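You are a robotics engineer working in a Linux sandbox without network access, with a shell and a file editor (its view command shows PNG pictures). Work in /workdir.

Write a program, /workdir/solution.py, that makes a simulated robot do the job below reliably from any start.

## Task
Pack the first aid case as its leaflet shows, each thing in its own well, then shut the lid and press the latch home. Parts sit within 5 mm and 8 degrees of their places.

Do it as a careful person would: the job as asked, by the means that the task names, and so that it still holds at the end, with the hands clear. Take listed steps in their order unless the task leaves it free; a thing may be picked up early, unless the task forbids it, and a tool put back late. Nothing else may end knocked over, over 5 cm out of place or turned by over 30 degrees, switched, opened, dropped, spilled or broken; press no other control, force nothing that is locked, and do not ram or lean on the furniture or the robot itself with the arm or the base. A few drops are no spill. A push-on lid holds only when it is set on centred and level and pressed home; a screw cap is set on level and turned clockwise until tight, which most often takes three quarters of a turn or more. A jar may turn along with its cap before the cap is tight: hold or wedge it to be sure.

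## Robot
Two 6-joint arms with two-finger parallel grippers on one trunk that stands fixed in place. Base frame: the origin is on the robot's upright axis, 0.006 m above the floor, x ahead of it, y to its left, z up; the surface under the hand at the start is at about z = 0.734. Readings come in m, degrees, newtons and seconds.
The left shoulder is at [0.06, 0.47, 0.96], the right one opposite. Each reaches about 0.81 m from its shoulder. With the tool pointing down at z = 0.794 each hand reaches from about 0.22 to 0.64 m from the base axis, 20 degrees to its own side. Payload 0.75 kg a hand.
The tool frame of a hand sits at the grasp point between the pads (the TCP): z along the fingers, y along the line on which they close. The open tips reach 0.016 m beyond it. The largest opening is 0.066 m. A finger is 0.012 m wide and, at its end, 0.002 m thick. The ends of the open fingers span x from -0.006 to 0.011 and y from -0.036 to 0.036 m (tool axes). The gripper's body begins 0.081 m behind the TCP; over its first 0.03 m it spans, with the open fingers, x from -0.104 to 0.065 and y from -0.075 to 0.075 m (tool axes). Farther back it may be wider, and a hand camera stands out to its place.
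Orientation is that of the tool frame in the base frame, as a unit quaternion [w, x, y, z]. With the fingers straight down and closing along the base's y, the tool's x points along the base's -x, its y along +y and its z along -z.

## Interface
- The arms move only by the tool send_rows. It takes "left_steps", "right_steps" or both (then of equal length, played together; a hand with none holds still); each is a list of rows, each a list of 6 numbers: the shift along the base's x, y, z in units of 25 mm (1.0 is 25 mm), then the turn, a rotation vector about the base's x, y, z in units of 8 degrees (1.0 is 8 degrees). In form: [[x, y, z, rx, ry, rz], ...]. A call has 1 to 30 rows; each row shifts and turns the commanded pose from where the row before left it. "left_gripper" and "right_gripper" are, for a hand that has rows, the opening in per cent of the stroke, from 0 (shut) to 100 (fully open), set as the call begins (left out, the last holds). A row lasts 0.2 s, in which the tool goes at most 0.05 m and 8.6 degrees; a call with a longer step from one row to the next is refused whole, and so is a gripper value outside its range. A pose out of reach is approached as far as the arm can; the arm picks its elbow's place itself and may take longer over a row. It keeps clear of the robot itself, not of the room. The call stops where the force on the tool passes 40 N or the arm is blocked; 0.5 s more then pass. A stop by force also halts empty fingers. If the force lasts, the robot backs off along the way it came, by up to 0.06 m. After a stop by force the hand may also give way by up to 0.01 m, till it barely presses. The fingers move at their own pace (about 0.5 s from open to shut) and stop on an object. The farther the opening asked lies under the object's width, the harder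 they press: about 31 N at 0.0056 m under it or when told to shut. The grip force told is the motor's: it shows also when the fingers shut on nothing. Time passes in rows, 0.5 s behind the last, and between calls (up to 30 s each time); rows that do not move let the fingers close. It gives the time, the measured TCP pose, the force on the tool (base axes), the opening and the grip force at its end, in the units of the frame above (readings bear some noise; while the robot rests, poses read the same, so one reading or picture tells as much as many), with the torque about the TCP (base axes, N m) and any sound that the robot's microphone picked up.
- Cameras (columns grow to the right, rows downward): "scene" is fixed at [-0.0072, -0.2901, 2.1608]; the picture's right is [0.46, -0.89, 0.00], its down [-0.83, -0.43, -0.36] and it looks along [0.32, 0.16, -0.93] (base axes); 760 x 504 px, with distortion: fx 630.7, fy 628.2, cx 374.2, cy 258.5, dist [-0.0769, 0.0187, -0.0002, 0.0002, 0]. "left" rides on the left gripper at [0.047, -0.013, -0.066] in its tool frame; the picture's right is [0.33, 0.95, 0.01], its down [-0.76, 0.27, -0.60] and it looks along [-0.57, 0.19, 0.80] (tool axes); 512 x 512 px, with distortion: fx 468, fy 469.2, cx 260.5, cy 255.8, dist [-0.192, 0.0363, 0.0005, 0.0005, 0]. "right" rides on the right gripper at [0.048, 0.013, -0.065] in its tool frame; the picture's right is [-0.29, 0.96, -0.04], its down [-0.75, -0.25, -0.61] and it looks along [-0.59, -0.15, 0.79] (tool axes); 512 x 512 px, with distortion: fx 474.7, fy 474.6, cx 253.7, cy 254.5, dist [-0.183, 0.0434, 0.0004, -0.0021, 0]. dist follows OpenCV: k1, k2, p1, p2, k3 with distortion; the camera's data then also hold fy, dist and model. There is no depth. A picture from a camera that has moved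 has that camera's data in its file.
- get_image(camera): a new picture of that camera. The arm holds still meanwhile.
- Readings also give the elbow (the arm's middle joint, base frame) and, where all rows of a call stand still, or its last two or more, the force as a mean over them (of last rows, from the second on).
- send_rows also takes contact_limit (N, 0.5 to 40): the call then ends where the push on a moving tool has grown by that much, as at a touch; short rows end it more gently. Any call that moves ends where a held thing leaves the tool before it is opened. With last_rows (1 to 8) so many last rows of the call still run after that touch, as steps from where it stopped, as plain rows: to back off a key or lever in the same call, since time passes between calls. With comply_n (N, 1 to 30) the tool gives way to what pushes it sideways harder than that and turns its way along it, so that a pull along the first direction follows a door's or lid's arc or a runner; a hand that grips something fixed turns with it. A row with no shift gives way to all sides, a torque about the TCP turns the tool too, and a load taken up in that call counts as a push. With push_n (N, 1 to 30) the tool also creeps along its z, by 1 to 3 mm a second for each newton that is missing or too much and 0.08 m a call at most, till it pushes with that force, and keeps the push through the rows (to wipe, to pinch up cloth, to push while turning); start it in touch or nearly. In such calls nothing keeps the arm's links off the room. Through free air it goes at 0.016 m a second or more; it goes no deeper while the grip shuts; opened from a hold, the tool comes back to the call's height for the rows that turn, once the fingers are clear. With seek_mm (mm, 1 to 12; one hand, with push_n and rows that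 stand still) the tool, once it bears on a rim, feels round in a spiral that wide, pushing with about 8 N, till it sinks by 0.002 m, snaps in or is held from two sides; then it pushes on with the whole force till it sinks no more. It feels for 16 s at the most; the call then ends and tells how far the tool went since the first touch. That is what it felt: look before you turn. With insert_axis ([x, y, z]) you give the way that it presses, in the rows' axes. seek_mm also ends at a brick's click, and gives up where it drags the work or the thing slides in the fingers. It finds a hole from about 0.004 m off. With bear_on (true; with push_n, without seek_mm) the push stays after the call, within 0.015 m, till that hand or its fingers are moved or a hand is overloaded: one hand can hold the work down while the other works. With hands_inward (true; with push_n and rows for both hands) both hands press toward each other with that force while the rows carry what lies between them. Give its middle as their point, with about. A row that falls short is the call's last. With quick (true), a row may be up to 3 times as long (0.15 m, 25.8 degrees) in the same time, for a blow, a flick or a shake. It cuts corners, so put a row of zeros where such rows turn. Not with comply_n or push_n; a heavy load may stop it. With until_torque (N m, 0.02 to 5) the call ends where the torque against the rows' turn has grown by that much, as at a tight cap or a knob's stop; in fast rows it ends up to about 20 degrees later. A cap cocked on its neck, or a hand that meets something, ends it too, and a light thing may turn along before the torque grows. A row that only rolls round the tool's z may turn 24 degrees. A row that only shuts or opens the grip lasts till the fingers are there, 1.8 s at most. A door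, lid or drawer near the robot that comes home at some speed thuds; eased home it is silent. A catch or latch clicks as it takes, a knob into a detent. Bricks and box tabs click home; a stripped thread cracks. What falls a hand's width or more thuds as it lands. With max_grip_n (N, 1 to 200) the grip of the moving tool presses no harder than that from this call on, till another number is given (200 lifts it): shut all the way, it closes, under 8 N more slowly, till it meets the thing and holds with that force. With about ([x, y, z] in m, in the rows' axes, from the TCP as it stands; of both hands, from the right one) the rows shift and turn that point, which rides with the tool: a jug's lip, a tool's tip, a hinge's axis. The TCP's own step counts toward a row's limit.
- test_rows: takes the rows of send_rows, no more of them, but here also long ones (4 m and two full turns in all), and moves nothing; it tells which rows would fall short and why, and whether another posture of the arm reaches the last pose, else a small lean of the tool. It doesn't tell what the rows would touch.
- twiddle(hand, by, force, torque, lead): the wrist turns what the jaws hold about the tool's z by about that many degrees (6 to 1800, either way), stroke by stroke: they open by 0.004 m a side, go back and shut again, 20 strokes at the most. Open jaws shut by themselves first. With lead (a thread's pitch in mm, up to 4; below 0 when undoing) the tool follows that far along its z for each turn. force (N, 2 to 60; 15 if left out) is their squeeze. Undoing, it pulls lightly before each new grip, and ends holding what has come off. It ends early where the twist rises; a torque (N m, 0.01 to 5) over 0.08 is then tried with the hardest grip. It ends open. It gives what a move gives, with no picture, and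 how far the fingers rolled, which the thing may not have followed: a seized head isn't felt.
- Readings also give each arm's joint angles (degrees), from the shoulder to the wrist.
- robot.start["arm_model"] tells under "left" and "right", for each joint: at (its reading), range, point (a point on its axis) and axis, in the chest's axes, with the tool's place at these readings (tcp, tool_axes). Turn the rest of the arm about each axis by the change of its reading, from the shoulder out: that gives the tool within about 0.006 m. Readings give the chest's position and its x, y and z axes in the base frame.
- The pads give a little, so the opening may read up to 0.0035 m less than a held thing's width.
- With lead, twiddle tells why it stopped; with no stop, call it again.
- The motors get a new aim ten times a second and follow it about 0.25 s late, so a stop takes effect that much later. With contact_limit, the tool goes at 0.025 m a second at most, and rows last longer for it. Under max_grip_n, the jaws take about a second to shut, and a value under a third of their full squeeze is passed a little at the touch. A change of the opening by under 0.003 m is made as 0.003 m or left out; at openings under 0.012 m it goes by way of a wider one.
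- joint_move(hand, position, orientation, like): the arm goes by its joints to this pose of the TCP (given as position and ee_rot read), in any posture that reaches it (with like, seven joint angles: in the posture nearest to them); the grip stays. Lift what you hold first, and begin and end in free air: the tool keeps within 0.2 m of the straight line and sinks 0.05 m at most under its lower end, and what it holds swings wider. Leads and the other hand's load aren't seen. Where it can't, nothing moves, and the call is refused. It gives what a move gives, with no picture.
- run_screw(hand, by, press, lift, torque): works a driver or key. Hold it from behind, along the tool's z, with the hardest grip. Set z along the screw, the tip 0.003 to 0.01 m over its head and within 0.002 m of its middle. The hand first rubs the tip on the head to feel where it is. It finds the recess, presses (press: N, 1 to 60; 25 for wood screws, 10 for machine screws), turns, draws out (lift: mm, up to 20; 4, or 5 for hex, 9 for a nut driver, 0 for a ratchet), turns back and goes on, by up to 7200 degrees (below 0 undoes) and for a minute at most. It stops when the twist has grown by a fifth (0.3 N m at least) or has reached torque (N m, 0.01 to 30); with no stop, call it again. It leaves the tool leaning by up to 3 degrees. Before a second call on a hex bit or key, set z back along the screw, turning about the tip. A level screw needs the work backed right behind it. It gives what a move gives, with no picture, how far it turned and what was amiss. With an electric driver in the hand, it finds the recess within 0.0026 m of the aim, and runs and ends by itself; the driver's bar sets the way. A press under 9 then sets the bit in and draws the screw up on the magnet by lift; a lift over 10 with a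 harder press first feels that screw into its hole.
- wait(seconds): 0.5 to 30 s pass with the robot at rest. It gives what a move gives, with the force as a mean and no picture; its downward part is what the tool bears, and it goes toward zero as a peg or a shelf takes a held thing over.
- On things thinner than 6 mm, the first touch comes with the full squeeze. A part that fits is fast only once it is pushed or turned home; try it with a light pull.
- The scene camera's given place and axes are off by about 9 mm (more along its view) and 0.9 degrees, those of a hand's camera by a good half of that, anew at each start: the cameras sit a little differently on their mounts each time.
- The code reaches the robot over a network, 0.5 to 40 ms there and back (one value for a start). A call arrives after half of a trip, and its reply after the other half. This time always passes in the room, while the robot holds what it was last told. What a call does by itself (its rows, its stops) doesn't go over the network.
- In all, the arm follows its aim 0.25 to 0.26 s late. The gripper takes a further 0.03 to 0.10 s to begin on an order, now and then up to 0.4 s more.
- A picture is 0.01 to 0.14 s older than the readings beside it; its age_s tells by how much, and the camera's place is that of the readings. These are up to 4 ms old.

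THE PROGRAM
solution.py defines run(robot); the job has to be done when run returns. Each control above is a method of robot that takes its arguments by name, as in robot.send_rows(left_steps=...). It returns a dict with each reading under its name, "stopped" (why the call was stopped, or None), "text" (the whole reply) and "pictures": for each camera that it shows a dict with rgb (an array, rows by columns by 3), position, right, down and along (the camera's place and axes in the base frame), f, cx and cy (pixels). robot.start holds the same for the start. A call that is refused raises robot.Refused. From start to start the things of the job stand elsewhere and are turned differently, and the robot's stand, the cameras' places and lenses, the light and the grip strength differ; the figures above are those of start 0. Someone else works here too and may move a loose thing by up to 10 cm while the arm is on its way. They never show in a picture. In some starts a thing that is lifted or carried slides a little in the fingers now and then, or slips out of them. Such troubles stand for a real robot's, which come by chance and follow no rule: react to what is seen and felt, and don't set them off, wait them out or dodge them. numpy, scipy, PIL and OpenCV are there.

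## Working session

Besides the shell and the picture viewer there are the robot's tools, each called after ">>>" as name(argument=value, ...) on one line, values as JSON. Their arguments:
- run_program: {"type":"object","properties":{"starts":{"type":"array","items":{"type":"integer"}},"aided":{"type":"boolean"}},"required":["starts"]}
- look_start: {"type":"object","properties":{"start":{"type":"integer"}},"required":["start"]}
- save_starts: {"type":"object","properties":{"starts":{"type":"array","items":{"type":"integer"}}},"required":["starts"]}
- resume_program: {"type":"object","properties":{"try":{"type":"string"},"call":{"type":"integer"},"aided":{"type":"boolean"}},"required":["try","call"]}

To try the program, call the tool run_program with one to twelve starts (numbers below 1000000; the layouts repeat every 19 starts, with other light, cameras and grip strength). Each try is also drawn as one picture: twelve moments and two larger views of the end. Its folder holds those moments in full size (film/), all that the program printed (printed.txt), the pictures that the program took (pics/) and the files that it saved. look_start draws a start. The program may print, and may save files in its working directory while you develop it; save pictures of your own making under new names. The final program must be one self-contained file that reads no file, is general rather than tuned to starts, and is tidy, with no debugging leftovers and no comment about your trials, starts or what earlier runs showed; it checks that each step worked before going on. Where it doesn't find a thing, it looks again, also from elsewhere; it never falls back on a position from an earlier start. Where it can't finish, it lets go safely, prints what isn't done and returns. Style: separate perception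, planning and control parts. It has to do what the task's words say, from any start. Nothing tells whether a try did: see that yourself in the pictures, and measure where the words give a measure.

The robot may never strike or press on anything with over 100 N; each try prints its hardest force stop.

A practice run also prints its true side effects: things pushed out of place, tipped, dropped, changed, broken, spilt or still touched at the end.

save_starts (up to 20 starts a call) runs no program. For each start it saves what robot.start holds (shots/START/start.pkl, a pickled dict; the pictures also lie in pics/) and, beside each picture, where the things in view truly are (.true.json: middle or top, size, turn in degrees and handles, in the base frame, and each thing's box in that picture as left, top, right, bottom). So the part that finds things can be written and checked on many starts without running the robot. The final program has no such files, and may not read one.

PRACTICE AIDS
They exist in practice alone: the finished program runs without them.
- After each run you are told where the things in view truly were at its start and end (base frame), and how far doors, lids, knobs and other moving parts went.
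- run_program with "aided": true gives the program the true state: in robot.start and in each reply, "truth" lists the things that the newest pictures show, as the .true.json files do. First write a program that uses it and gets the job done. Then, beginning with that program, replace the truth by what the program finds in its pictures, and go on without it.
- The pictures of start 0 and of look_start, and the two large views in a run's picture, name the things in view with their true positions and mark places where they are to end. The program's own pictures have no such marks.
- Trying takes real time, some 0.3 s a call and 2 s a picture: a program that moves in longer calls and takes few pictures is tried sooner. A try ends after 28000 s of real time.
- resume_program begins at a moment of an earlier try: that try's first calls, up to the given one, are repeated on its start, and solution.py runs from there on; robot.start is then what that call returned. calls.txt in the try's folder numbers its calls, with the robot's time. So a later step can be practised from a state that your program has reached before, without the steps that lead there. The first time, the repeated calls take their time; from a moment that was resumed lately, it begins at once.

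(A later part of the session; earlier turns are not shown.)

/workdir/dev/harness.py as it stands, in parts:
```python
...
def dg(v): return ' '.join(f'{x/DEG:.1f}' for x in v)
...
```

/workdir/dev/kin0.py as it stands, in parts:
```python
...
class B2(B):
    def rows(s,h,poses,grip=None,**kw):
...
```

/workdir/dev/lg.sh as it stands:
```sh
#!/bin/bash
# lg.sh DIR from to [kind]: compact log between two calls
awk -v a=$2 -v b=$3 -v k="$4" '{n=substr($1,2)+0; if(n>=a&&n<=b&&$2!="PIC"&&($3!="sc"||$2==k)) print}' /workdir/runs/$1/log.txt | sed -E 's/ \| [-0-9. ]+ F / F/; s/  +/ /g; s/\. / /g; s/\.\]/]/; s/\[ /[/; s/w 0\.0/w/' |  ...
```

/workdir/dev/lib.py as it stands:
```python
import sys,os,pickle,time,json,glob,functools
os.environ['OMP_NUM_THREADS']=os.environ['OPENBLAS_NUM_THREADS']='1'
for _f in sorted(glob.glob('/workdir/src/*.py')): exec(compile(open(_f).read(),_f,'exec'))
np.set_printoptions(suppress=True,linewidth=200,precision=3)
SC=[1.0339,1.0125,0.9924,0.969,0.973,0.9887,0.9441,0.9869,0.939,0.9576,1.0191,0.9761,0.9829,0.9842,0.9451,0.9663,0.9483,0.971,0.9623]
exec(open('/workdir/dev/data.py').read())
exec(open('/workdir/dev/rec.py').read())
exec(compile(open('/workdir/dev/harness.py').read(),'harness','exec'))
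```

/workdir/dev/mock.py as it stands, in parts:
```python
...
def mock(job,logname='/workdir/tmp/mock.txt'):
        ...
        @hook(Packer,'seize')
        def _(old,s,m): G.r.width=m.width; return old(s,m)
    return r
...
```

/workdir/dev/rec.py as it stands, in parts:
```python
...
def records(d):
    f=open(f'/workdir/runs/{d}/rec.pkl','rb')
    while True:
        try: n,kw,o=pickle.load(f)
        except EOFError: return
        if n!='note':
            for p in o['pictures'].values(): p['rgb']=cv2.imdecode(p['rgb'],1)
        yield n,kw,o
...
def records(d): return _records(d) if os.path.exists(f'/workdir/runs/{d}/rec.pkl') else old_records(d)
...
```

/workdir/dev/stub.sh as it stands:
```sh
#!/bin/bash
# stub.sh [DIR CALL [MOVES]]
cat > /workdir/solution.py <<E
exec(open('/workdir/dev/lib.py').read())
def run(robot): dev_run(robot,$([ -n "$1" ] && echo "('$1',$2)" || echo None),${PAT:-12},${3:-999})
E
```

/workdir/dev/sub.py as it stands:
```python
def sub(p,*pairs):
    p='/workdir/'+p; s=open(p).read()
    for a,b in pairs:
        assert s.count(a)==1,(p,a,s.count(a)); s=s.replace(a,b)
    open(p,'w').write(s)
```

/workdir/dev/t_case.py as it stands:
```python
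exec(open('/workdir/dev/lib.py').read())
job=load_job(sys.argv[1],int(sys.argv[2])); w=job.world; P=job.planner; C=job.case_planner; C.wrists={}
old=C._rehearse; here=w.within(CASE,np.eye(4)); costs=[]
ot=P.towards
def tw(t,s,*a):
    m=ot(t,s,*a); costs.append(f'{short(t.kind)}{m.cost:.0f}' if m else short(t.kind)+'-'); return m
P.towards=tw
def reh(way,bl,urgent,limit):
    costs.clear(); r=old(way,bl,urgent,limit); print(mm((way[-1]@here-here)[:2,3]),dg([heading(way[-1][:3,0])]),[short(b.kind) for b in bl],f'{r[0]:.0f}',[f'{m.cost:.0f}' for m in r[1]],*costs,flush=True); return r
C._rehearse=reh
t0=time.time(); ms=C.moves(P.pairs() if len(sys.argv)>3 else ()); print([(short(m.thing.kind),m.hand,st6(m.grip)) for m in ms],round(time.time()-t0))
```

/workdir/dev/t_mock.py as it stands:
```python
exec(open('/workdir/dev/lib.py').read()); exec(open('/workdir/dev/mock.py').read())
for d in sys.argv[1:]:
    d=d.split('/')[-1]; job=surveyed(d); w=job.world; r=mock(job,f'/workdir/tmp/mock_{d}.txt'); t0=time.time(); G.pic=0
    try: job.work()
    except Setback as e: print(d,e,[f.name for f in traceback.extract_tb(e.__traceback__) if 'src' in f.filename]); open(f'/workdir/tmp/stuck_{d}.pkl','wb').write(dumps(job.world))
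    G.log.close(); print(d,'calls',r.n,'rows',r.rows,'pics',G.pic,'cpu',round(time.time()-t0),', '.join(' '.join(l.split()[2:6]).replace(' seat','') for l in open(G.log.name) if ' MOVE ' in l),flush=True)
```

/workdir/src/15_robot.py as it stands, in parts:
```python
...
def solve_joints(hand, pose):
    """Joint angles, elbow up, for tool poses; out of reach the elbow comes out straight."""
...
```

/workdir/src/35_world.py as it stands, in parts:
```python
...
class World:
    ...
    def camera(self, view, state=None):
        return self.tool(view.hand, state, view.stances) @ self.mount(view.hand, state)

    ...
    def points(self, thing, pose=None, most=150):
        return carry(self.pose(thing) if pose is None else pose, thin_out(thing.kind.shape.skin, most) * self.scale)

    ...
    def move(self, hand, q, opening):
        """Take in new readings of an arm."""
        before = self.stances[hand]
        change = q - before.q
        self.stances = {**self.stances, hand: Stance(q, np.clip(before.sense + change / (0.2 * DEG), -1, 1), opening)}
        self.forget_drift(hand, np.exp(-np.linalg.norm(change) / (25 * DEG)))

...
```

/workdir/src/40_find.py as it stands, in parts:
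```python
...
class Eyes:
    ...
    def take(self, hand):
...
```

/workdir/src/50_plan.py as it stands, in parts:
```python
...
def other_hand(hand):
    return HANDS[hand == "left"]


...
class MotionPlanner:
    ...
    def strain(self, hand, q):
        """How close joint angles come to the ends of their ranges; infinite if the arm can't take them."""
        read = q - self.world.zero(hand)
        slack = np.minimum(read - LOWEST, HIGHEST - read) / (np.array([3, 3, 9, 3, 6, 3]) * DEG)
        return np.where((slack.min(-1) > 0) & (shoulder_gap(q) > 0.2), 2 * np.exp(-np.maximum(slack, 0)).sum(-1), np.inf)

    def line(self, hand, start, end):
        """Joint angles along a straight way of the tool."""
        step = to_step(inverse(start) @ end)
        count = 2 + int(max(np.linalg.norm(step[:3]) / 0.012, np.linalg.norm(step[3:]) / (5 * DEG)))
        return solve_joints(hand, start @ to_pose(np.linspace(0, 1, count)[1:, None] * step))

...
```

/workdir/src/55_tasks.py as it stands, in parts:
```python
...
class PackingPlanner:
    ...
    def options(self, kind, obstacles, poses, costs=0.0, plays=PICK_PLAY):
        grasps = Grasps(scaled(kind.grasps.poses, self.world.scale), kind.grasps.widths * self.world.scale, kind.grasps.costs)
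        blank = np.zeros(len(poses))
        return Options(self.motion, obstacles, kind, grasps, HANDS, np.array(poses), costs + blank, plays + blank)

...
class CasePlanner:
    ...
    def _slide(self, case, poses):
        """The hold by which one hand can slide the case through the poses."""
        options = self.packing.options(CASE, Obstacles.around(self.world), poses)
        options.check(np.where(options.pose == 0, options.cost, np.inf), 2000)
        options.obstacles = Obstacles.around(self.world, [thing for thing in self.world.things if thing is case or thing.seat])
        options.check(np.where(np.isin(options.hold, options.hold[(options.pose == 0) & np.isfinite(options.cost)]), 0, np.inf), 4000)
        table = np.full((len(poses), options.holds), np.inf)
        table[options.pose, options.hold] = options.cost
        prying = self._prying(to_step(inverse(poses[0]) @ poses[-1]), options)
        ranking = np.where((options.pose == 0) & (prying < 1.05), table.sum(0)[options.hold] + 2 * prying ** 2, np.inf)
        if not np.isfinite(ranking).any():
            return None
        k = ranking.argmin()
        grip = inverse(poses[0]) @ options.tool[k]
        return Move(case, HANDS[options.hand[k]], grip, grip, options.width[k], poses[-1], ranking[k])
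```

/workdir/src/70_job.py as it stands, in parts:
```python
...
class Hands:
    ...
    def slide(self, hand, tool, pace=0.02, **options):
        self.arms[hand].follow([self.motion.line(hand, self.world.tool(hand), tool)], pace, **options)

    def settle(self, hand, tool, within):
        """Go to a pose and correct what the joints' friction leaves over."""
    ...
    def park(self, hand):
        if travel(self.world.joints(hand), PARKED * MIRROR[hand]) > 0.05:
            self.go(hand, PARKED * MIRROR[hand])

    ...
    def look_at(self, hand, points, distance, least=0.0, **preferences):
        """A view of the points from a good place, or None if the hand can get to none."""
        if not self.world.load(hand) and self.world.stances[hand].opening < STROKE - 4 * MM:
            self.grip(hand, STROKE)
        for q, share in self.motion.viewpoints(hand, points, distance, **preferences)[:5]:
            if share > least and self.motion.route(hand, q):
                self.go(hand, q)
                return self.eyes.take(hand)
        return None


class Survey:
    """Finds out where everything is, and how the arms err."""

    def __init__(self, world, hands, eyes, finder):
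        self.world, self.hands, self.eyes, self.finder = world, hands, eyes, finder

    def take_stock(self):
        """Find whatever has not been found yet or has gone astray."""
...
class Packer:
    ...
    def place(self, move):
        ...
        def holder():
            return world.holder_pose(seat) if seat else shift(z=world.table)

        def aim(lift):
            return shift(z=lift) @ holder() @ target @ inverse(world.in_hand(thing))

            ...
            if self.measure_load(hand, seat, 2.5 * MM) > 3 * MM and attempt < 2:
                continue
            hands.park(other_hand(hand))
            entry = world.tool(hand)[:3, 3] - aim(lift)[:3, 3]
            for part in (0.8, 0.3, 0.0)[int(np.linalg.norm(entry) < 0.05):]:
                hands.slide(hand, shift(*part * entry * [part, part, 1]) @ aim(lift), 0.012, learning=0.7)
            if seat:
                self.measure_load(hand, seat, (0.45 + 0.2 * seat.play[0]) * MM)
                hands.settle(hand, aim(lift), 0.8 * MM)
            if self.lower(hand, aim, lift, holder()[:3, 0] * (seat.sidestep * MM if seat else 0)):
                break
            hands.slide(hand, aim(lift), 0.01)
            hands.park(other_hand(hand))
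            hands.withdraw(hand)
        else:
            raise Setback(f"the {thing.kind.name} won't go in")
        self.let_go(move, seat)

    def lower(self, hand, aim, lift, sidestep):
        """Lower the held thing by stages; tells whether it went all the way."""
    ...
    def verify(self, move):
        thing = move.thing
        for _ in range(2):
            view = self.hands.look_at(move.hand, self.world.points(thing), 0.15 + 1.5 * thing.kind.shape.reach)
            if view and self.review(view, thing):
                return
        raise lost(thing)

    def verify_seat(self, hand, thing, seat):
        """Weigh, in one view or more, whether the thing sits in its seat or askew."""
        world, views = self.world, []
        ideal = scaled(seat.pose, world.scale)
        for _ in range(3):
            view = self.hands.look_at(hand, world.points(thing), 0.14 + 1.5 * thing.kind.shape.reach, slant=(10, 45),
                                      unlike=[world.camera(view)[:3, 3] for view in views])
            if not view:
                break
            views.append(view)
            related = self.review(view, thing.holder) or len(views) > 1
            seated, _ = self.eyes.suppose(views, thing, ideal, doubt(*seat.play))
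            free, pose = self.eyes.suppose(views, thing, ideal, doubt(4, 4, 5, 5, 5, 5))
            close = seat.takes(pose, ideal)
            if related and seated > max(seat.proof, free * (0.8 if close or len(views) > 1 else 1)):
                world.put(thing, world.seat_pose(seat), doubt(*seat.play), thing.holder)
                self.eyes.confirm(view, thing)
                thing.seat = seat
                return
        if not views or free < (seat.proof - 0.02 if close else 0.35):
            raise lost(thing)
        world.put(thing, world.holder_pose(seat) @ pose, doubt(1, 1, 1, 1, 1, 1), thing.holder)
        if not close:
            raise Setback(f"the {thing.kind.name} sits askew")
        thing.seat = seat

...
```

```bash
cd /workdir && cat > tmp/e.py <<'E'
exec(open('dev/sub.py').read())
sub('src/55_tasks.py',('table.sum(0)[options.hold]','table.max(0)[options.hold]'))
sub('src/70_job.py',('''                return self.eyes.take(hand)
        return None
''','''                return self.eyes.take(hand)
        return None

    def look_with_either(self, hand, points, distance, **preferences):
        """A view by this hand or, failing that, by the other."""
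        for seer in (hand, other_hand(hand)):
            self.park(other_hand(seer))
            if view := self.look_at(seer, points, distance, **preferences):
                return view
        return None
'''),
('''            view = self.hands.look_at(move.hand, self.world.points(thing), 0.15 + 1.5 * thing.kind.shape.reach)''',
'''            view = self.hands.look_with_either(move.hand, self.world.points(thing), 0.15 + 1.5 * thing.kind.shape.reach)'''),
('''            view = self.hands.look_at(hand, world.points(thing), 0.14 + 1.5 * thing.kind.shape.reach, slant=(10, 45),
                                      unlike=[world.camera(view)[:3, 3] for view in views])''','''            view = self.hands.look_with_either(hand, world.points(thing), 0.14 + 1.5 * thing.kind.shape.reach, slant=(10, 45),
                                               unlike=[world.camera(view)[:3, 3] for view in views])'''))
E
python3 tmp/e.py; timeout 500 python3 dev/t_case.py 044_start207 104 2>&1 | head -30 | cut -c1-200; dev/stub.sh; cat solution.py; python3 dev/t_mock.py 010_start2 2>&1 | tail -3 | cut -c1-300
```

```text
-160.0 220.0 24.0 ['purpl', 'yello', 'long', 'anti'] inf []
-140.0 160.0 24.0 ['purpl', 'yello', 'long', 'short'] 185 ['1', '3', '5', '5', '12'] white11 purpl13 pot4 yello1 long5 long5 long5 sali0 anti0 tray1 short13 reel2 reel2
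-60.0 -20.0 24.0 ['reel'] 222 ['2', '7'] white7 purpl9 pot4 yello- long16
-80.0 40.0 24.0 ['yello', 'short'] 216 ['3', '6', '8'] white8 purpl14 pot4 yello-
-60.0 -60.0 24.0 ['reel'] 207 ['2', '7'] white8 purpl9 pot5 yello11 long12 long12 long13 sali1 anti1 tray2 short12
-40.0 -20.0 12.0 [] 211 ['9'] white8 purpl9 pot4 yello- long12
[('purpl', 'left', '(0.0 5.0 14.2 | 110.4 -110.4 29.6)'), ('yello', 'left', '(0.0 31.7 26.6 | 104.1 -104.1 37.9)'), ('long', 'left', '(-9.7 0.0 -28.6 | -0.0 90.0 0.0)'), ('short', 'right', '(-8.7 0.0 
exec(open('/workdir/dev/lib.py').read())
def run(robot): dev_run(robot,None,12,999)
    ~~~~~~~~~~^^^^^^^^^^^^^^^^^^^^^^^^^^
  File "harness", line 24, in <lambda>
TypeError: mock.<locals>._() takes 3 positional arguments but 4 were given
```

```bash
cd /workdir && dev/lg.sh 044_start206 548 566 | cut -c1-140 | tail -28;  dev/lg.sh 044_start206 600 608 | cut -c1-140 | tail -12
```

```text
[548] grip l 0.0 -> 11.1 2.2 
[549] move l withdraw by 0.0 -0.0 30.0 miss 0.3 -0.7 -1.1 F[-1 1 -9] w111 
[550] load shift (1.3 1.8 0.7 | -0.9 -3.5 -2.3)
[552] move l place by -3.7 -306.2 84.3 miss -0.0 1.5 1.2 F[-11 20 -0] w107 
[553] load shift (-0.8 0.4 0.8 | -0.2 -1.3 0.3)
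[553] witness shift 0.0 0.0 0.0 | 0.0 0.0 0.0
[554] move l place by -0.2 -6.4 -13.6 miss -0.0 0.4 -0.0 F[-12 23 -1] w107 
[555] move l place by 0.0 -1.0 -5.8 miss -1.3 1.2 -3.0 F[-12 23 0] w107 
[556] load shift (0.2 0.2 1.3 | 0.1 0.5 0.2)
[562] witness shift 0.2 0.9 -1.4 | -6.8 -0.2 0.3
[563] move l settle by -1.4 -0.1 5.1 miss 0.1 -0.6 -4.5 F[-2 6 -0] w107 
[564] move l settle by -0.1 0.6 4.5 miss -0.9 1.4 -9.9 F[5 -10 -2] w107 
[564] DONE short l seat c10 [-5.6 3.8 18.6 / 0.3] TRUE short -2,2,26/7! Setback("something is in the hand's way")
[564] SETBACK something is in the hand's way ['carry_out', 'place', 'settle']
[565] load shift (-0.3 0.1 -0.2 | -0.1 -0.6 -0.2)
[566] move l withdraw by 0.0 15.0 26.0 miss 1.1 -1.7 5.0 F[14 -29 -0] w107 
[605] witness shift 0.4 0.2 0.3 | -5.1 -2.1 0.6
[606] move l settle by -1.4 -1.1 -0.0 miss 1.1 -1.4 -0.2 F[0 -1 1] w111 
[607] move l settle by -1.1 1.4 0.2 miss 0.3 -0.6 8.5 F[-4 9 -4] w111 
[607] DONE short l seat c10 [-0.4 0.3 38.8 / 4.7] TRUE short -1,2,32/4! Setback("something is in the hand's way")
[607] SETBACK something is in the hand's way ['carry_out', 'place', 'settle']
[608] load shift (0.2 0.3 0.1 | -1.0 -0.1 0.2)
```

```bash
cd /workdir && sed -n 1,200p dev/t_mock.py | grep -n "seize" ; cat > tmp/t.py <<'E'
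exec(open('/workdir/dev/lib.py').read())
k=0
for n,kw,o in records('044_start206'):
    if n not in('note','start'): k+=1; last=(n,kw,o)
    if n=='note' and kw=='follow' and o['h']=='left' and (551<k<567 or 596<k<610):
        r=last[2]; rows=np.array(last[1]['left_steps']).sum(0)
        print(k,o['who'],'goal',dg(o['goal']),'| err',dg(o['got']-o['goal']),'| lead',np.round(o['lead'],1),'| rows',np.round(rows[:3]*25,1),np.round(rows[3:]*8,1))
E
python3 tmp/t.py | head -20
```

```text
552 place goal -60.2 56.0 35.7 7.2 85.4 -128.7 | err 0.1 -0.8 1.4 -0.1 -0.7 -0.2 | lead [-1.  1. -1. -1. -1.  1.] | rows [ -23.1  -36.1 -100.5] [ 4.7  3.4 -6.9]
554 place goal -60.1 56.8 36.6 6.4 83.0 -129.0 | err -0.0 -0.1 0.2 0.1 -0.0 -0.1 | lead [-0.9  1.  -1.  -1.  -1.  -1. ] | rows [  0.   -5.2 -12.8] [-1.2  0.4  0.3]
555 place goal -60.2 57.2 37.0 6.4 82.3 -129.2 | err -0.1 -0.1 0.7 0.2 -0.3 0.0 | lead [-0.6  1.   1.  -1.  -1.  -0.3] | rows [ -0.9   1.7 -10. ] [ 0.6  0.4 -0.2]
563 settle goal -62.1 70.2 11.2 11.8 100.3 -128.0 | err 0.0 -2.1 5.0 -0.2 -3.0 -0.3 | lead [-1.  1. -1.  1.  1.  1.] | rows [-1.9  0.3  9.1] [ 6.4 -2.7  0.7]
564 settle goal -62.1 70.2 11.2 11.8 100.3 -128.0 | err 0.0 -3.0 7.9 -0.2 -4.4 -0.9 | lead [-0.2  1.  -1.   1.   1.   1. ] | rows [0.9 1.3 2.6] [0.1 0.  0.4]
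566 withdraw goal -61.4 57.9 32.5 11.6 91.8 -129.0 | err 0.1 0.3 -1.6 -0.4 0.8 -0.0 | lead [ 1.  -1.   1.   0.2 -1.   1. ] | rows [ 2.2 14.6 38.1] [-1.5 -0.7 -0.4]
597 place goal -58.8 56.3 36.5 2.2 83.3 -128.8 | err -0.0 -0.1 0.4 0.0 -0.1 -0.2 | lead [ 1.  1.  1. -1. -1.  1.] | rows [  8.    1.9 -23.5] [-0.9  0.7 -0.6]
598 place goal -58.8 56.6 37.6 2.2 81.9 -128.8 | err -0.0 -0.1 0.1 -0.1 -0.2 0.2 | lead [ 0.9  1.   1.  -0.3 -1.   1. ] | rows [ 1.1 -0.5 -8.2] [-0.  -0.1 -0.2]
606 settle goal -60.2 65.5 20.0 6.0 94.6 -127.3 | err 0.1 1.2 -2.4 -0.2 0.9 0.4 | lead [-1.  1. -1.  1.  1.  1.] | rows [-3.3 -3.   4.6] [ 5.3 -1.6 -1.4]
607 settle goal -60.2 65.5 20.0 6.0 94.6 -127.3 | err -0.0 -1.1 0.6 -0.0 -0.2 -0.2 | lead [-1. -1.  1.  1. -1. -1.] | rows [ 0.9 -1.7 23.8] [-1.8 -1.1  0.4]
609 withdraw goal -59.7 58.4 29.1 5.9 92.0 -127.3 | err -0.0 -0.7 1.3 0.1 -0.8 -0.4 | lead [ 1.  -1.   1.  -0.2 -1.   1. ] | rows [ 2.  11.9 24.7] [-0.6 -0.1 -0. ]
```

```bash
cd /workdir && cat > tmp/e.py <<'E'
exec(open('dev/sub.py').read())
sub('src/70_job.py',('''                hands.settle(hand, aim(lift), 0.8 * MM)
            if self.lower(hand, aim, lift, holder()[:3, 0] * (seat.sidestep * MM if seat else 0)):
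                break
            hands.slide(hand, aim(lift), 0.01)
''','''            if hands.motion.reaches(hand, np.array([aim(lift), aim(0.0)])):
                hands.settle(hand, aim(lift), (0.8 if seat else 5) * MM)
                if self.lower(hand, aim, lift, holder()[:3, 0] * (seat.sidestep * MM if seat else 0)):
                    break
                hands.slide(hand, aim(lift), 0.01)
'''))
sub('src/50_plan.py',('''    def line(self, hand, start, end):''','''    def reaches(self, hand, tools):
        return np.isfinite(self.strain(hand, solve_joints(hand, tools))).all()

    def line(self, hand, start, end):'''))
E
python3 tmp/e.py; cat dev/t_mock.py | head -60
```

```text
exec(open('/workdir/dev/lib.py').read()); exec(open('/workdir/dev/mock.py').read())
for d in sys.argv[1:]:
    d=d.split('/')[-1]; job=surveyed(d); w=job.world; r=mock(job,f'/workdir/tmp/mock_{d}.txt'); t0=time.time(); G.pic=0
    try: job.work()
    except Setback as e: print(d,e,[f.name for f in traceback.extract_tb(e.__traceback__) if 'src' in f.filename]); open(f'/workdir/tmp/stuck_{d}.pkl','wb').write(dumps(job.world))
    G.log.close(); print(d,'calls',r.n,'rows',r.rows,'pics',G.pic,'cpu',round(time.time()-t0),', '.join(' '.join(l.split()[2:6]).replace(' seat','') for l in open(G.log.name) if ' MOVE ' in l),flush=True)
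```

```bash
cd /workdir && grep -n -A4 "seize" dev/mock.py | cut -c1-200; sed -i '/seize/{n;s/def _(old,s,m)/def _(old,s,m,*a)/;s/old(s,m)/old(s,m,*a)/}' dev/mock.py; grep -n -A3 "seize" dev/mock.py | cut -c1-200; timeout 550 python3 dev/t_mock.py 010_start2 2>&1 | tail -3 | cut -c1-400
```

```text
25:        @hook(Packer,'seize')
26-        def _(old,s,m): G.r.width=m.width; return old(s,m)
27-    return r
28-def first_ck(d): return min(int(f[:-4]) for f in os.listdir(f'/workdir/runs/{d}/ck'))
29-def surveyed(d):
25:        @hook(Packer,'seize')
26-        def _(old,s,m,*a): G.r.width=m.width; return old(s,m,*a)
27-    return r
28-def first_ck(d): return min(int(f[:-4]) for f in os.listdir(f'/workdir/runs/{d}/ck'))
    agreement = view.classes[v, u, palette_odds(chroma(colour[seen])).argmax(1)] / 255
                ~~~~~~~~~~~~^^^^^^^^^^^^^^^^^^^^^^^^^^^^^^^^^^^^^^^^^^^^^^^^^^^^
TypeError: 'NoneType' object is not subscriptable
```

```bash
cd /workdir && sed -i "25i\        Eyes.has_moved=lambda *a:False" dev/mock.py && timeout 550 python3 dev/t_mock.py 010_start2 2>&1 | tail -3 | cut -c1-400; dev/stub.sh
```

```text
  File "harness", line 24, in <lambda>
  File "harness", line 68, in _
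AttributeError: 'FakeRobot' object has no attribute 'truth'
```

```bash
cd /workdir && sed -i "s/^class FakeRobot.*/&\n    truth=None/" dev/mock.py && timeout 550 python3 dev/t_mock.py 010_start2 2>&1 | tail -3 | cut -c1-400; dev/stub.sh
```

```text
010_start2 calls 441 rows 5104 pics 166 cpu 185 long r spot c4, long r spot c9, sali l spot c1, anti l spot c1, case r spot c1, white r c6, purpl r c5, pot l c3, yello r c10, long l c4, long r c4, long r c5, sali r c0, anti r c1, tray r c1, short r c8, reel r c2, reel l c5
```

>>> run_program(starts=[226,237,233,236,244,242], aided=true)

```text
start 226: the program ran to its end; ended at 1805 s after 814 calls; force stops 2, the hardest at 40 N; side effects: none; picture: runs/045_start226/film.png
truly, at the start (base frame, m): first aid case middle [0.594, -0.108, 0.782], turned 79.0 degrees; white dressing carton middle [0.414, -0.571, 0.753], turned -86.0 degrees; purple lozenge carton middle [0.383, 0.096, 0.759], turned -96.0 degrees; yellow plaster carton middle [0.596, 0.107, 0.773], turned 174.0 degrees; small saline bottle middle [0.428, 0.307, 0.792], turned 21.0 degrees; small antiseptic bottle middle [0.441, 0.247, 0.792], turned -160.0 degrees; red balm pot middle [0.305, -0.231, 0.757], turned 71.0 degrees; long crepe bandage middle [0.519, 0.361, 0.749]; long crepe bandage middle [0.461, 0.147, 0.749]; long crepe bandage middle [0.641, 0.299, 0.749]; lift out tray middle [0.344, -0.391, 0.749], turned -144.0 degrees; short crepe bandage middle [0.326, -0.067, 0.747]; plaster tape reel middle [0.427, -0.272, 0.748], turned -171.0 degrees; plaster tape reel middle [0.36, 0.37, 0.748], turned -74.0 degrees; green latch middle [0.446, -0.079, 0.996], turned to 70.0 degrees (shut 0.0, open 80.0);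 case lid middle [0.459, -0.081, 0.899], turned to 110.0 degrees (shut 0.0, open 110.0)
truly, at the end (base frame, m): first aid case middle [0.376, 0.024, 0.782], turned 71.0 degrees; yellow plaster carton middle [0.398, 0.075, 0.778], turned 71.0 degrees; small saline bottle middle [0.376, 0.13, 0.798], turned 144.0 degrees; small antiseptic bottle middle [0.448, 0.106, 0.798], turned 76.0 degrees; long crepe bandage middle [0.383, 0.037, 0.788]; long crepe bandage middle [0.431, 0.024, 0.788]; long crepe bandage middle [0.337, 0.054, 0.788]; lift out tray middle [0.359, -0.039, 0.811], turned 71.0 degrees; short crepe bandage middle [0.372, 0.0, 0.813]; plaster tape reel middle [0.319, -0.046, 0.815], turned -146.0 degrees; plaster tape reel middle [0.388, -0.069, 0.815], turned 7.0 degrees
truly, parts that move: green latch turns from 0 (shut) to 80 (open) degrees: 70 at the start, -0 to 70.1 on the way, -0 at the end; case lid turns from 0 (shut) to 110 (open) degrees: 110 at the start, -0 to 110 on the way, -0 at the end; green case handle turns from 0 (shut) to 90 (open) degrees: 0 at the start, 0 to 0.1 on the way, -0 at the end
2:a pose is out of reach@['follow', '_send'] | 520:stopped in row 9 (left hand): the held thing left @['follow', '_send'] | 521:the small antiseptic bottle is not where it should@['inspect_load'] | 703:stopped in row 1 (right hand): the force on the to@['bear', '_send'] | 771:stopped in row 1 (right hand): the force on the to@['bear', '_send'] | 774:the arm has not followed@['go', 'follow'] | DONE | anti 122,35,10/0! 814 307

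start 237: the program ran to its end; ended at 1889 s after 760 calls; force stops 0; side effects: none; picture: runs/045_start237/film.png
truly, at the start (base frame, m): first aid case middle [0.383, -0.036, 0.788], turned -84.0 degrees; white dressing carton middle [0.446, -0.48, 0.76], turned -93.0 degrees; purple lozenge carton middle [0.532, 0.147, 0.766], turned -60.0 degrees; yellow plaster carton middle [0.45, 0.154, 0.779], turned 7.0 degrees; small saline bottle middle [0.357, 0.341, 0.799], turned 20.0 degrees; small antiseptic bottle middle [0.308, 0.277, 0.799], turned -43.0 degrees; red balm pot middle [0.601, -0.239, 0.764], turned -158.0 degrees; long crepe bandage middle [0.54, 0.38, 0.756]; long crepe bandage middle [0.447, 0.335, 0.756]; long crepe bandage middle [0.646, 0.239, 0.756]; lift out tray middle [0.383, -0.276, 0.756], turned -81.0 degrees; short crepe bandage middle [0.624, -0.052, 0.754]; plaster tape reel middle [0.359, 0.166, 0.755], turned 178.0 degrees; plaster tape reel middle [0.567, -0.475, 0.755], turned 95.0 degrees; green latch middle [0.531, -0.02, 1.0], turned to 70.0 degrees (shut 0.0, open 80.0); case lid middle [0.518, -0.021, 0.905], turned to 110.0 degrees (shut 0.0, open 110.0)
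truly, at the end (base frame, m): first aid case middle [0.355, 0.076, 0.788], turned -74.0 degrees; white dressing carton middle [0.329, 0.159, 0.765], turned 106.0 degrees; yellow plaster carton middle [0.367, 0.021, 0.785], turned 106.0 degrees; small saline bottle middle [0.417, -0.009, 0.804], turned 157.0 degrees; small antiseptic bottle middle [0.344, -0.03, 0.804], turned 112.0 degrees; long crepe bandage middle [0.404, 0.072, 0.794]; long crepe bandage middle [0.357, 0.06, 0.794]; long crepe bandage middle [0.31, 0.045, 0.794]; lift out tray middle [0.335, 0.14, 0.818], turned -74.0 degrees; short crepe bandage middle [0.347, 0.104, 0.819]; plaster tape reel middle [0.364, 0.168, 0.821], turned 4.0 degrees; plaster tape reel middle [0.295, 0.147, 0.821], turned 88.0 degrees; green latch middle [0.498, 0.118, 1.0], turned to 70.0 degrees (shut 0.0, open 80.0)
truly, parts that move: green latch turns from 0 (shut) to 80 (open) degrees: 70 at the start, 70 to 70 on the way, 70 at the end; case lid turns from 0 (shut) to 110 (open) degrees: 110 at the start, 110 to 110 on the way, 110 at the end; green case handle turns from 0 (shut) to 90 (open) degrees: 0 at the start, 0 to 0.1 on the way, 0.1 at the end
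579:the plaster tape reel is not where it should be@['pick', 'seize'] | 624:the plaster tape reel is not where it should be@['carry_out', 'verify_seat'] | 760:not found: plaster tape reel@['search'] | reel -0,72,1/0! 760 295

start 233: the program ran to its end; ended at 1478 s after 621 calls; force stops 0; side effects: none; picture: runs/045_start233/film.png
truly, at the start (base frame, m): first aid case middle [0.523, -0.054, 0.791], turned -49.0 degrees; white dressing carton middle [0.396, -0.459, 0.762], turned -29.0 degrees; purple lozenge carton middle [0.321, -0.151, 0.768], turned 38.0 degrees; yellow plaster carton middle [0.448, 0.415, 0.782], turned -80.0 degrees; small saline bottle middle [0.485, 0.227, 0.802], turned -166.0 degrees; small antiseptic bottle middle [0.322, -0.02, 0.802], turned -94.0 degrees; red balm pot middle [0.54, -0.362, 0.766], turned -119.0 degrees; long crepe bandage middle [0.572, 0.285, 0.758]; long crepe bandage middle [0.32, 0.139, 0.758]; long crepe bandage middle [0.444, 0.16, 0.758]; lift out tray middle [0.376, -0.291, 0.758], turned -99.0 degrees; short crepe bandage middle [0.345, 0.285, 0.756]; plaster tape reel middle [0.534, -0.284, 0.757], turned 63.0 degrees; green latch middle [0.639, 0.047, 1.009], turned to 70.0 degrees (shut 0.0, open 80.0); case lid middle [0.628, 0.038, 0.911], turned to 110.0 degrees (shut 0.0, open 110.0); green case handle middle [0.633, 0.041, 0.883], turned to 0.0 degrees (shut 0.0, open 90.0)
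truly, at the end (base frame, m): first aid case middle [0.449, -0.06, 0.791], turned -50.0 degrees; white dressing carton middle [0.387, 0.008, 0.767], turned 130.0 degrees; yellow plaster carton middle [0.483, -0.105, 0.787], turned 130.0 degrees; small saline bottle middle [0.541, -0.115, 0.807], turned 153.0 degrees; small antiseptic bottle middle [0.483, -0.165, 0.807], turned 130.0 degrees; long crepe bandage middle [0.418, -0.106, 0.797]; long crepe bandage middle [0.457, -0.072, 0.797]; long crepe bandage middle [0.496, -0.042, 0.797]; lift out tray middle [0.402, -0.008, 0.821], turned -50.0 degrees; short crepe bandage middle [0.425, -0.035, 0.823]; plaster tape reel middle [0.361, -0.017, 0.825], turned 15.0 degrees; plaster tape reel middle [0.419, 0.031, 0.825], turned 79.0 degrees
truly, parts that move: green latch turns from 0 (shut) to 80 (open) degrees: 70 at the start, -0 to 70 on the way, -0 at the end; case lid turns from 0 (shut) to 110 (open) degrees: 110 at the start, -0 to 110 on the way, -0 at the end; green case handle turns from 0 (shut) to 90 (open) degrees: 0 at the start, 0 to 0.1 on the way, -0 at the end
439:the lift out tray is not where it should be@['pick', 'seize'] | DONE | tray 250,-256,-63/49! 621 268

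start 236: the program ran to its end; ended at 1475 s after 620 calls; force stops 1, the hardest at 40 N; side effects: none; picture: runs/045_start236/film.png
truly, at the start (base frame, m): first aid case middle [0.524, 0.003, 0.788], turned -30.0 degrees; white dressing carton middle [0.44, -0.376, 0.759], turned -61.0 degrees; purple lozenge carton middle [0.565, -0.389, 0.766], turned 99.0 degrees; yellow plaster carton middle [0.342, 0.222, 0.779], turned -1.0 degrees; small saline bottle middle [0.574, 0.33, 0.798], turned -157.0 degrees; small antiseptic bottle middle [0.419, 0.555, 0.798], turned 23.0 degrees; red balm pot middle [0.67, 0.206, 0.764], turned -114.0 degrees; long crepe bandage middle [0.478, 0.252, 0.756]; long crepe bandage middle [0.276, 0.437, 0.756]; long crepe bandage middle [0.401, 0.339, 0.756]; lift out tray middle [0.411, -0.217, 0.756], turned -62.0 degrees; short crepe bandage middle [0.54, -0.272, 0.754]; plaster tape reel middle [0.309, -0.148, 0.755], turned 52.0 degrees; plaster tape reel middle [0.573, 0.231, 0.755], turned 13.0 degrees; green latch middle [0.597, 0.129, 0.995], turned to 70.0 degrees (shut 0.0, open 80.0); case lid middle [0.59, 0.117, 0.901], turned to 110.0 degrees (shut 0.0, open 110.0)
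truly, at the end (base frame, m): first aid case middle [0.446, 0.0, 0.788], turned -18.0 degrees; white dressing carton middle [0.363, 0.024, 0.764], turned 160.0 degrees; yellow plaster carton middle [0.496, -0.019, 0.784], turned 161.0 degrees; small saline bottle middle [0.549, 0.002, 0.803], turned -78.0 degrees; small antiseptic bottle middle [0.525, -0.067, 0.803], turned 71.0 degrees; long crepe bandage middle [0.445, -0.053, 0.794]; long crepe bandage middle [0.461, -0.008, 0.793]; long crepe bandage middle [0.475, 0.038, 0.793]; lift out tray middle [0.383, 0.018, 0.816], turned -18.0 degrees; short crepe bandage middle [0.414, 0.006, 0.818]; plaster tape reel middle [0.354, -0.009, 0.82], turned -133.0 degrees; plaster tape reel middle [0.376, 0.057, 0.82], turned 139.0 degrees
truly, parts that move: green latch turns from 0 (shut) to 80 (open) degrees: 70 at the start, -0 to 70 on the way, -0 at the end; case lid turns from 0 (shut) to 110 (open) degrees: 110 at the start, -0 to 110 on the way, -0 at the end; green case handle turns from 0 (shut) to 90 (open) degrees: 0 at the start, 0 to 0 on the way, -0 at the end
614:stopped in row 1 (right hand): the force on the to@['bear', '_send'] | 615:the arm has not followed@['go', 'follow'] | DONE 620 269

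start 244: the program ran to its end; ended at 1568 s after 675 calls; force stops 0; side effects: none; picture: runs/045_start244/film.png
truly, at the start (base frame, m): first aid case middle [0.515, -0.041, 0.783], turned 4.0 degrees; white dressing carton middle [0.355, -0.528, 0.755], turned 4.0 degrees; purple lozenge carton middle [0.268, -0.502, 0.761], turned 180.0 degrees; yellow plaster carton middle [0.469, 0.212, 0.774], turned 108.0 degrees; small saline bottle middle [0.493, 0.135, 0.793], turned 74.0 degrees; small antiseptic bottle middle [0.639, 0.375, 0.793], turned 161.0 degrees; red balm pot middle [0.68, 0.171, 0.759], turned -15.0 degrees; long crepe bandage middle [0.325, 0.137, 0.751]; long crepe bandage middle [0.608, 0.257, 0.751]; long crepe bandage middle [0.503, 0.354, 0.751]; lift out tray middle [0.359, -0.284, 0.751], turned -8.0 degrees; short crepe bandage middle [0.378, 0.276, 0.749]; plaster tape reel middle [0.456, -0.333, 0.75], turned -41.0 degrees; plaster tape reel middle [0.533, -0.405, 0.75], turned 86.0 degrees; green latch middle [0.504, 0.106, 0.992], turned to 70.0 degrees (shut 0.0, open 80.0); case lid middle [0.505, 0.093, 0.898], turned to 110.0 degrees (shut 0.0, open 110.0)
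truly, at the end (base frame, m): first aid case middle [0.402, 0.014, 0.783], turned -9.0 degrees; white dressing carton middle [0.316, 0.025, 0.76], turned -10.0 degrees; purple lozenge carton middle [0.374, 0.047, 0.766], turned 172.0 degrees; yellow plaster carton middle [0.456, 0.003, 0.779], turned 171.0 degrees; small saline bottle middle [0.506, 0.033, 0.798], turned -63.0 degrees; small antiseptic bottle middle [0.494, -0.041, 0.798], turned -169.0 degrees; long crepe bandage middle [0.426, 0.057, 0.789]; long crepe bandage middle [0.409, -0.039, 0.789]; long crepe bandage middle [0.418, 0.008, 0.789]; lift out tray middle [0.336, 0.021, 0.812], turned -9.0 degrees; short crepe bandage middle [0.37, 0.017, 0.814]; plaster tape reel middle [0.312, -0.011, 0.815], turned -175.0 degrees; plaster tape reel middle [0.323, 0.059, 0.815], turned -109.0 degrees
truly, parts that move: green latch turns from 0 (shut) to 80 (open) degrees: 70 at the start, -0 to 70 on the way, -0 at the end; case lid turns from 0 (shut) to 110 (open) degrees: 110 at the start, -0 to 110 on the way, -0 at the end; green case handle turns from 0 (shut) to 90 (open) degrees: 0 at the start, 0 to 0.1 on the way, -0 at the end
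DONE 675 286

start 242: the program ran to its end; ended at 1524 s after 620 calls; force stops 0; side effects: none; picture: runs/045_start242/film.png
truly, at the start (base frame, m): first aid case middle [0.554, -0.037, 0.795], turned 172.0 degrees; white dressing carton middle [0.36, -0.471, 0.766], turned 131.0 degrees; purple lozenge carton middle [0.441, 0.213, 0.773], turned -26.0 degrees; yellow plaster carton middle [0.729, 0.225, 0.786], turned 150.0 degrees; small saline bottle middle [0.582, 0.43, 0.805], turned 81.0 degrees; small antiseptic bottle middle [0.422, 0.445, 0.805], turned -7.0 degrees; red balm pot middle [0.34, -0.364, 0.77], turned 114.0 degrees; long crepe bandage middle [0.338, 0.188, 0.763]; long crepe bandage middle [0.535, 0.163, 0.763]; long crepe bandage middle [0.343, 0.348, 0.763]; lift out tray middle [0.478, -0.234, 0.762], turned 89.0 degrees; short crepe bandage middle [0.588, -0.4, 0.761]; plaster tape reel middle [0.448, -0.417, 0.762], turned -15.0 degrees; plaster tape reel middle [0.488, 0.346, 0.762], turned 174.0 degrees; green latch middle [0.534, -0.183, 1.003], turned to 70.0 degrees (shut 0.0, open 80.0); case lid middle [0.536, -0.17, 0.909], turned to 110.0 degrees (shut 0.0, open 110.0)
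truly, at the end (base frame, m): first aid case middle [0.428, -0.088, 0.795], turned -161.0 degrees; purple lozenge carton middle [0.469, -0.103, 0.778], turned 18.0 degrees; yellow plaster carton middle [0.377, -0.104, 0.791], turned 19.0 degrees; small saline bottle middle [0.347, -0.153, 0.81], turned 94.0 degrees; small antiseptic bottle middle [0.322, -0.082, 0.81], turned -147.0 degrees; red balm pot middle [0.449, -0.044, 0.775], turned -45.0 degrees; long crepe bandage middle [0.397, -0.044, 0.8]; long crepe bandage middle [0.412, -0.091, 0.8]; long crepe bandage middle [0.427, -0.137, 0.8]; lift out tray middle [0.49, -0.063, 0.823], turned -161.0 degrees; short crepe bandage middle [0.455, -0.075, 0.826]; plaster tape reel middle [0.519, -0.091, 0.827], turned -159.0 degrees; plaster tape reel middle [0.495, -0.025, 0.827], turned -158.0 degrees
truly, parts that move: green latch turns from 0 (shut) to 80 (open) degrees: 70 at the start, -0 to 70 on the way, -0 at the end; case lid turns from 0 (shut) to 110 (open) degrees: 110 at the start, -0 to 110 on the way, -0 at the end; green case handle turns from 0 (shut) to 90 (open) degrees: 0 at the start, 0 to 0.1 on the way, -0 at the end
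DONE 620 266
```

```bash
cd /workdir && awk -F'[][]' '$2>=572 && $2<=660' runs/045_start237/log.txt | grep -v "sweep\|load shift\| move \|grip " | cut -c1-130 | head -80
```

```text
[576] PIC l verify_seat look_with_either
[576]    tray sc 0.73 col 0.99 sh 0.70 n 541 sur 1.1
[576]    suppose 1 0.49 0.1 -0.3 1.4 0.2
[576]    suppose 1 0.50 0.0 -0.5 2.4 0.2
[576]    reel sc 0.49 col 0.91 sh 0.96 n 144 sur 2.3
[576] DONE reel l seat c3 [0.1 -0.3 1.4 / 0.2] TRUE reel -0,-0,1/0 ''
[579] PIC r pick seize
[579]    reel sc 0.27 col 0.63 sh 1.00 n 143 sur 0.6
[579] DONE reel r seat c2 [674.7 84.5 -64.5 / 0.2] TRUE reel -0,72,1/0! Setback('the plaster tape reel is not where it should be')
[579] SETBACK the plaster tape reel is not where it should be ['carry_out', 'pick', 'seize']
[590] PIC r find_again make_sure
[593] PIC r pick seize
[593]    reel sc 0.37 col 0.90 sh 1.00 n 144 sur 0.6
[597] PIC r pick seize
[597]    reel sc 0.33 col 0.92 sh 1.00 n 91 sur 1.1
[602] PIC r place inspect_load
[602]    reel sc 0.32 col 0.91 sh 0.99 n 82 sur 0.3
[602]    reel sc 0.32 col 0.91 sh 0.99 n 82 sur 0.2
[602]    reel sc 0.32 col 0.91 sh 0.99 n 82 sur 0.3
[605] PIC r measure_load inspect_load
[605]    reel sc 0.37 col 0.93 sh 0.98 n 83 sur 0.1
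[605]    reel sc 0.37 col 0.93 sh 0.98 n 83 sur 0.1
[605]    tray sc 0.59 col 0.99 sh 0.32 n 330 sur 2.1
[605]    reel sc 0.37 col 0.93 sh 0.98 n 83 sur 0.1
[605]  witness shift 0.0 0.0 0.0 | 0.0 0.0 0.0
[608] PIC r measure_load inspect_load
[608]    reel sc 0.38 col 0.93 sh 0.98 n 85 sur 0.1
[608]    reel sc 0.38 col 0.92 sh 0.99 n 85 sur 0.2
[608]    tray sc 0.53 col 0.99 sh 0.28 n 276 sur 0.4
[608]    reel sc 0.38 col 0.93 sh 0.98 n 85 sur 0.1
[610] PIC l measure_load witness
[610]    reel sc 0.30 col 0.89 sh 0.82 n 120 sur 1.7
[610]    reel sc 0.31 col 0.88 sh 0.82 n 119 sur 0.9
[610]    case sc 0.81 col 0.99 sh 0.30 n 177 sur 2.4
[610]    tray sc 0.69 col 0.97 sh 0.42 n 369 sur 1.1
[610]    reel sc 0.32 col 0.89 sh 0.78 n 116 sur 1.0
[610]  witness shift -0.1 0.1 -0.2 | 0.3 0.0 0.0
[612] PIC r lower inspect_load
[612]    reel sc 0.38 col 0.93 sh 0.98 n 82 sur 0.2
[612]    reel sc 0.38 col 0.93 sh 0.98 n 82 sur 0.1
[612]    tray sc 0.55 col 1.00 sh 0.26 n 243 sur 0.8
[612]    reel sc 0.38 col 0.93 sh 0.99 n 82 sur 0.2
[612]  release at 1.0 -0.6 6.4 0.2 tilt 29.7
[619] PIC r verify_seat look_with_either
[619]    tray sc 0.78 col 0.99 sh 0.45 n 409 sur 1.1
[619]    suppose 1 0.12 1.0 -0.6 1.1 0.5
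[619]    suppose 1 0.12 1.5 -0.6 2.3 0.4
[622] PIC r verify_seat look_with_either
[622]    tray sc 0.74 col 0.96 sh 0.64 n 582 sur 0.9
[622]    suppose 2 0.23 1.1 -0.7 1.5 0.4
[622]    suppose 2 0.23 1.2 -0.8 2.0 0.3
[624] PIC r verify_seat look_with_either
[624]    tray sc 0.63 col 0.97 sh 0.57 n 466 sur 1.0
[624]    suppose 3 0.23 1.1 -0.7 1.7 0.2
[624]    suppose 3 0.24 1.1 -0.7 1.9 0.2
[624] DONE reel r seat c2 [-0.0 0.0 0.0 / 0.0] TRUE reel 1,-1,1/0 Setback('the plaster tape reel is not where it should be')
[624] SETBACK the plaster tape reel is not where it should be ['carry_out', 'verify_seat']
[631] PIC l find_fallen look_around
[631]    case sc 0.80 col 1.00 sh 0.07 n 263 sur 1.0
[633] PIC l find_fallen look_around
[633]    case sc 0.79 col 0.96 sh 0.16 n 283 sur 0.5
[636] PIC r find_fallen look_around
[636]    case sc 0.79 col 0.98 sh 0.11 n 477 sur 1.0
[638] PIC r find_fallen look_around
[638]    case sc 0.80 col 1.00 sh 0.19 n 411 sur 0.9
```

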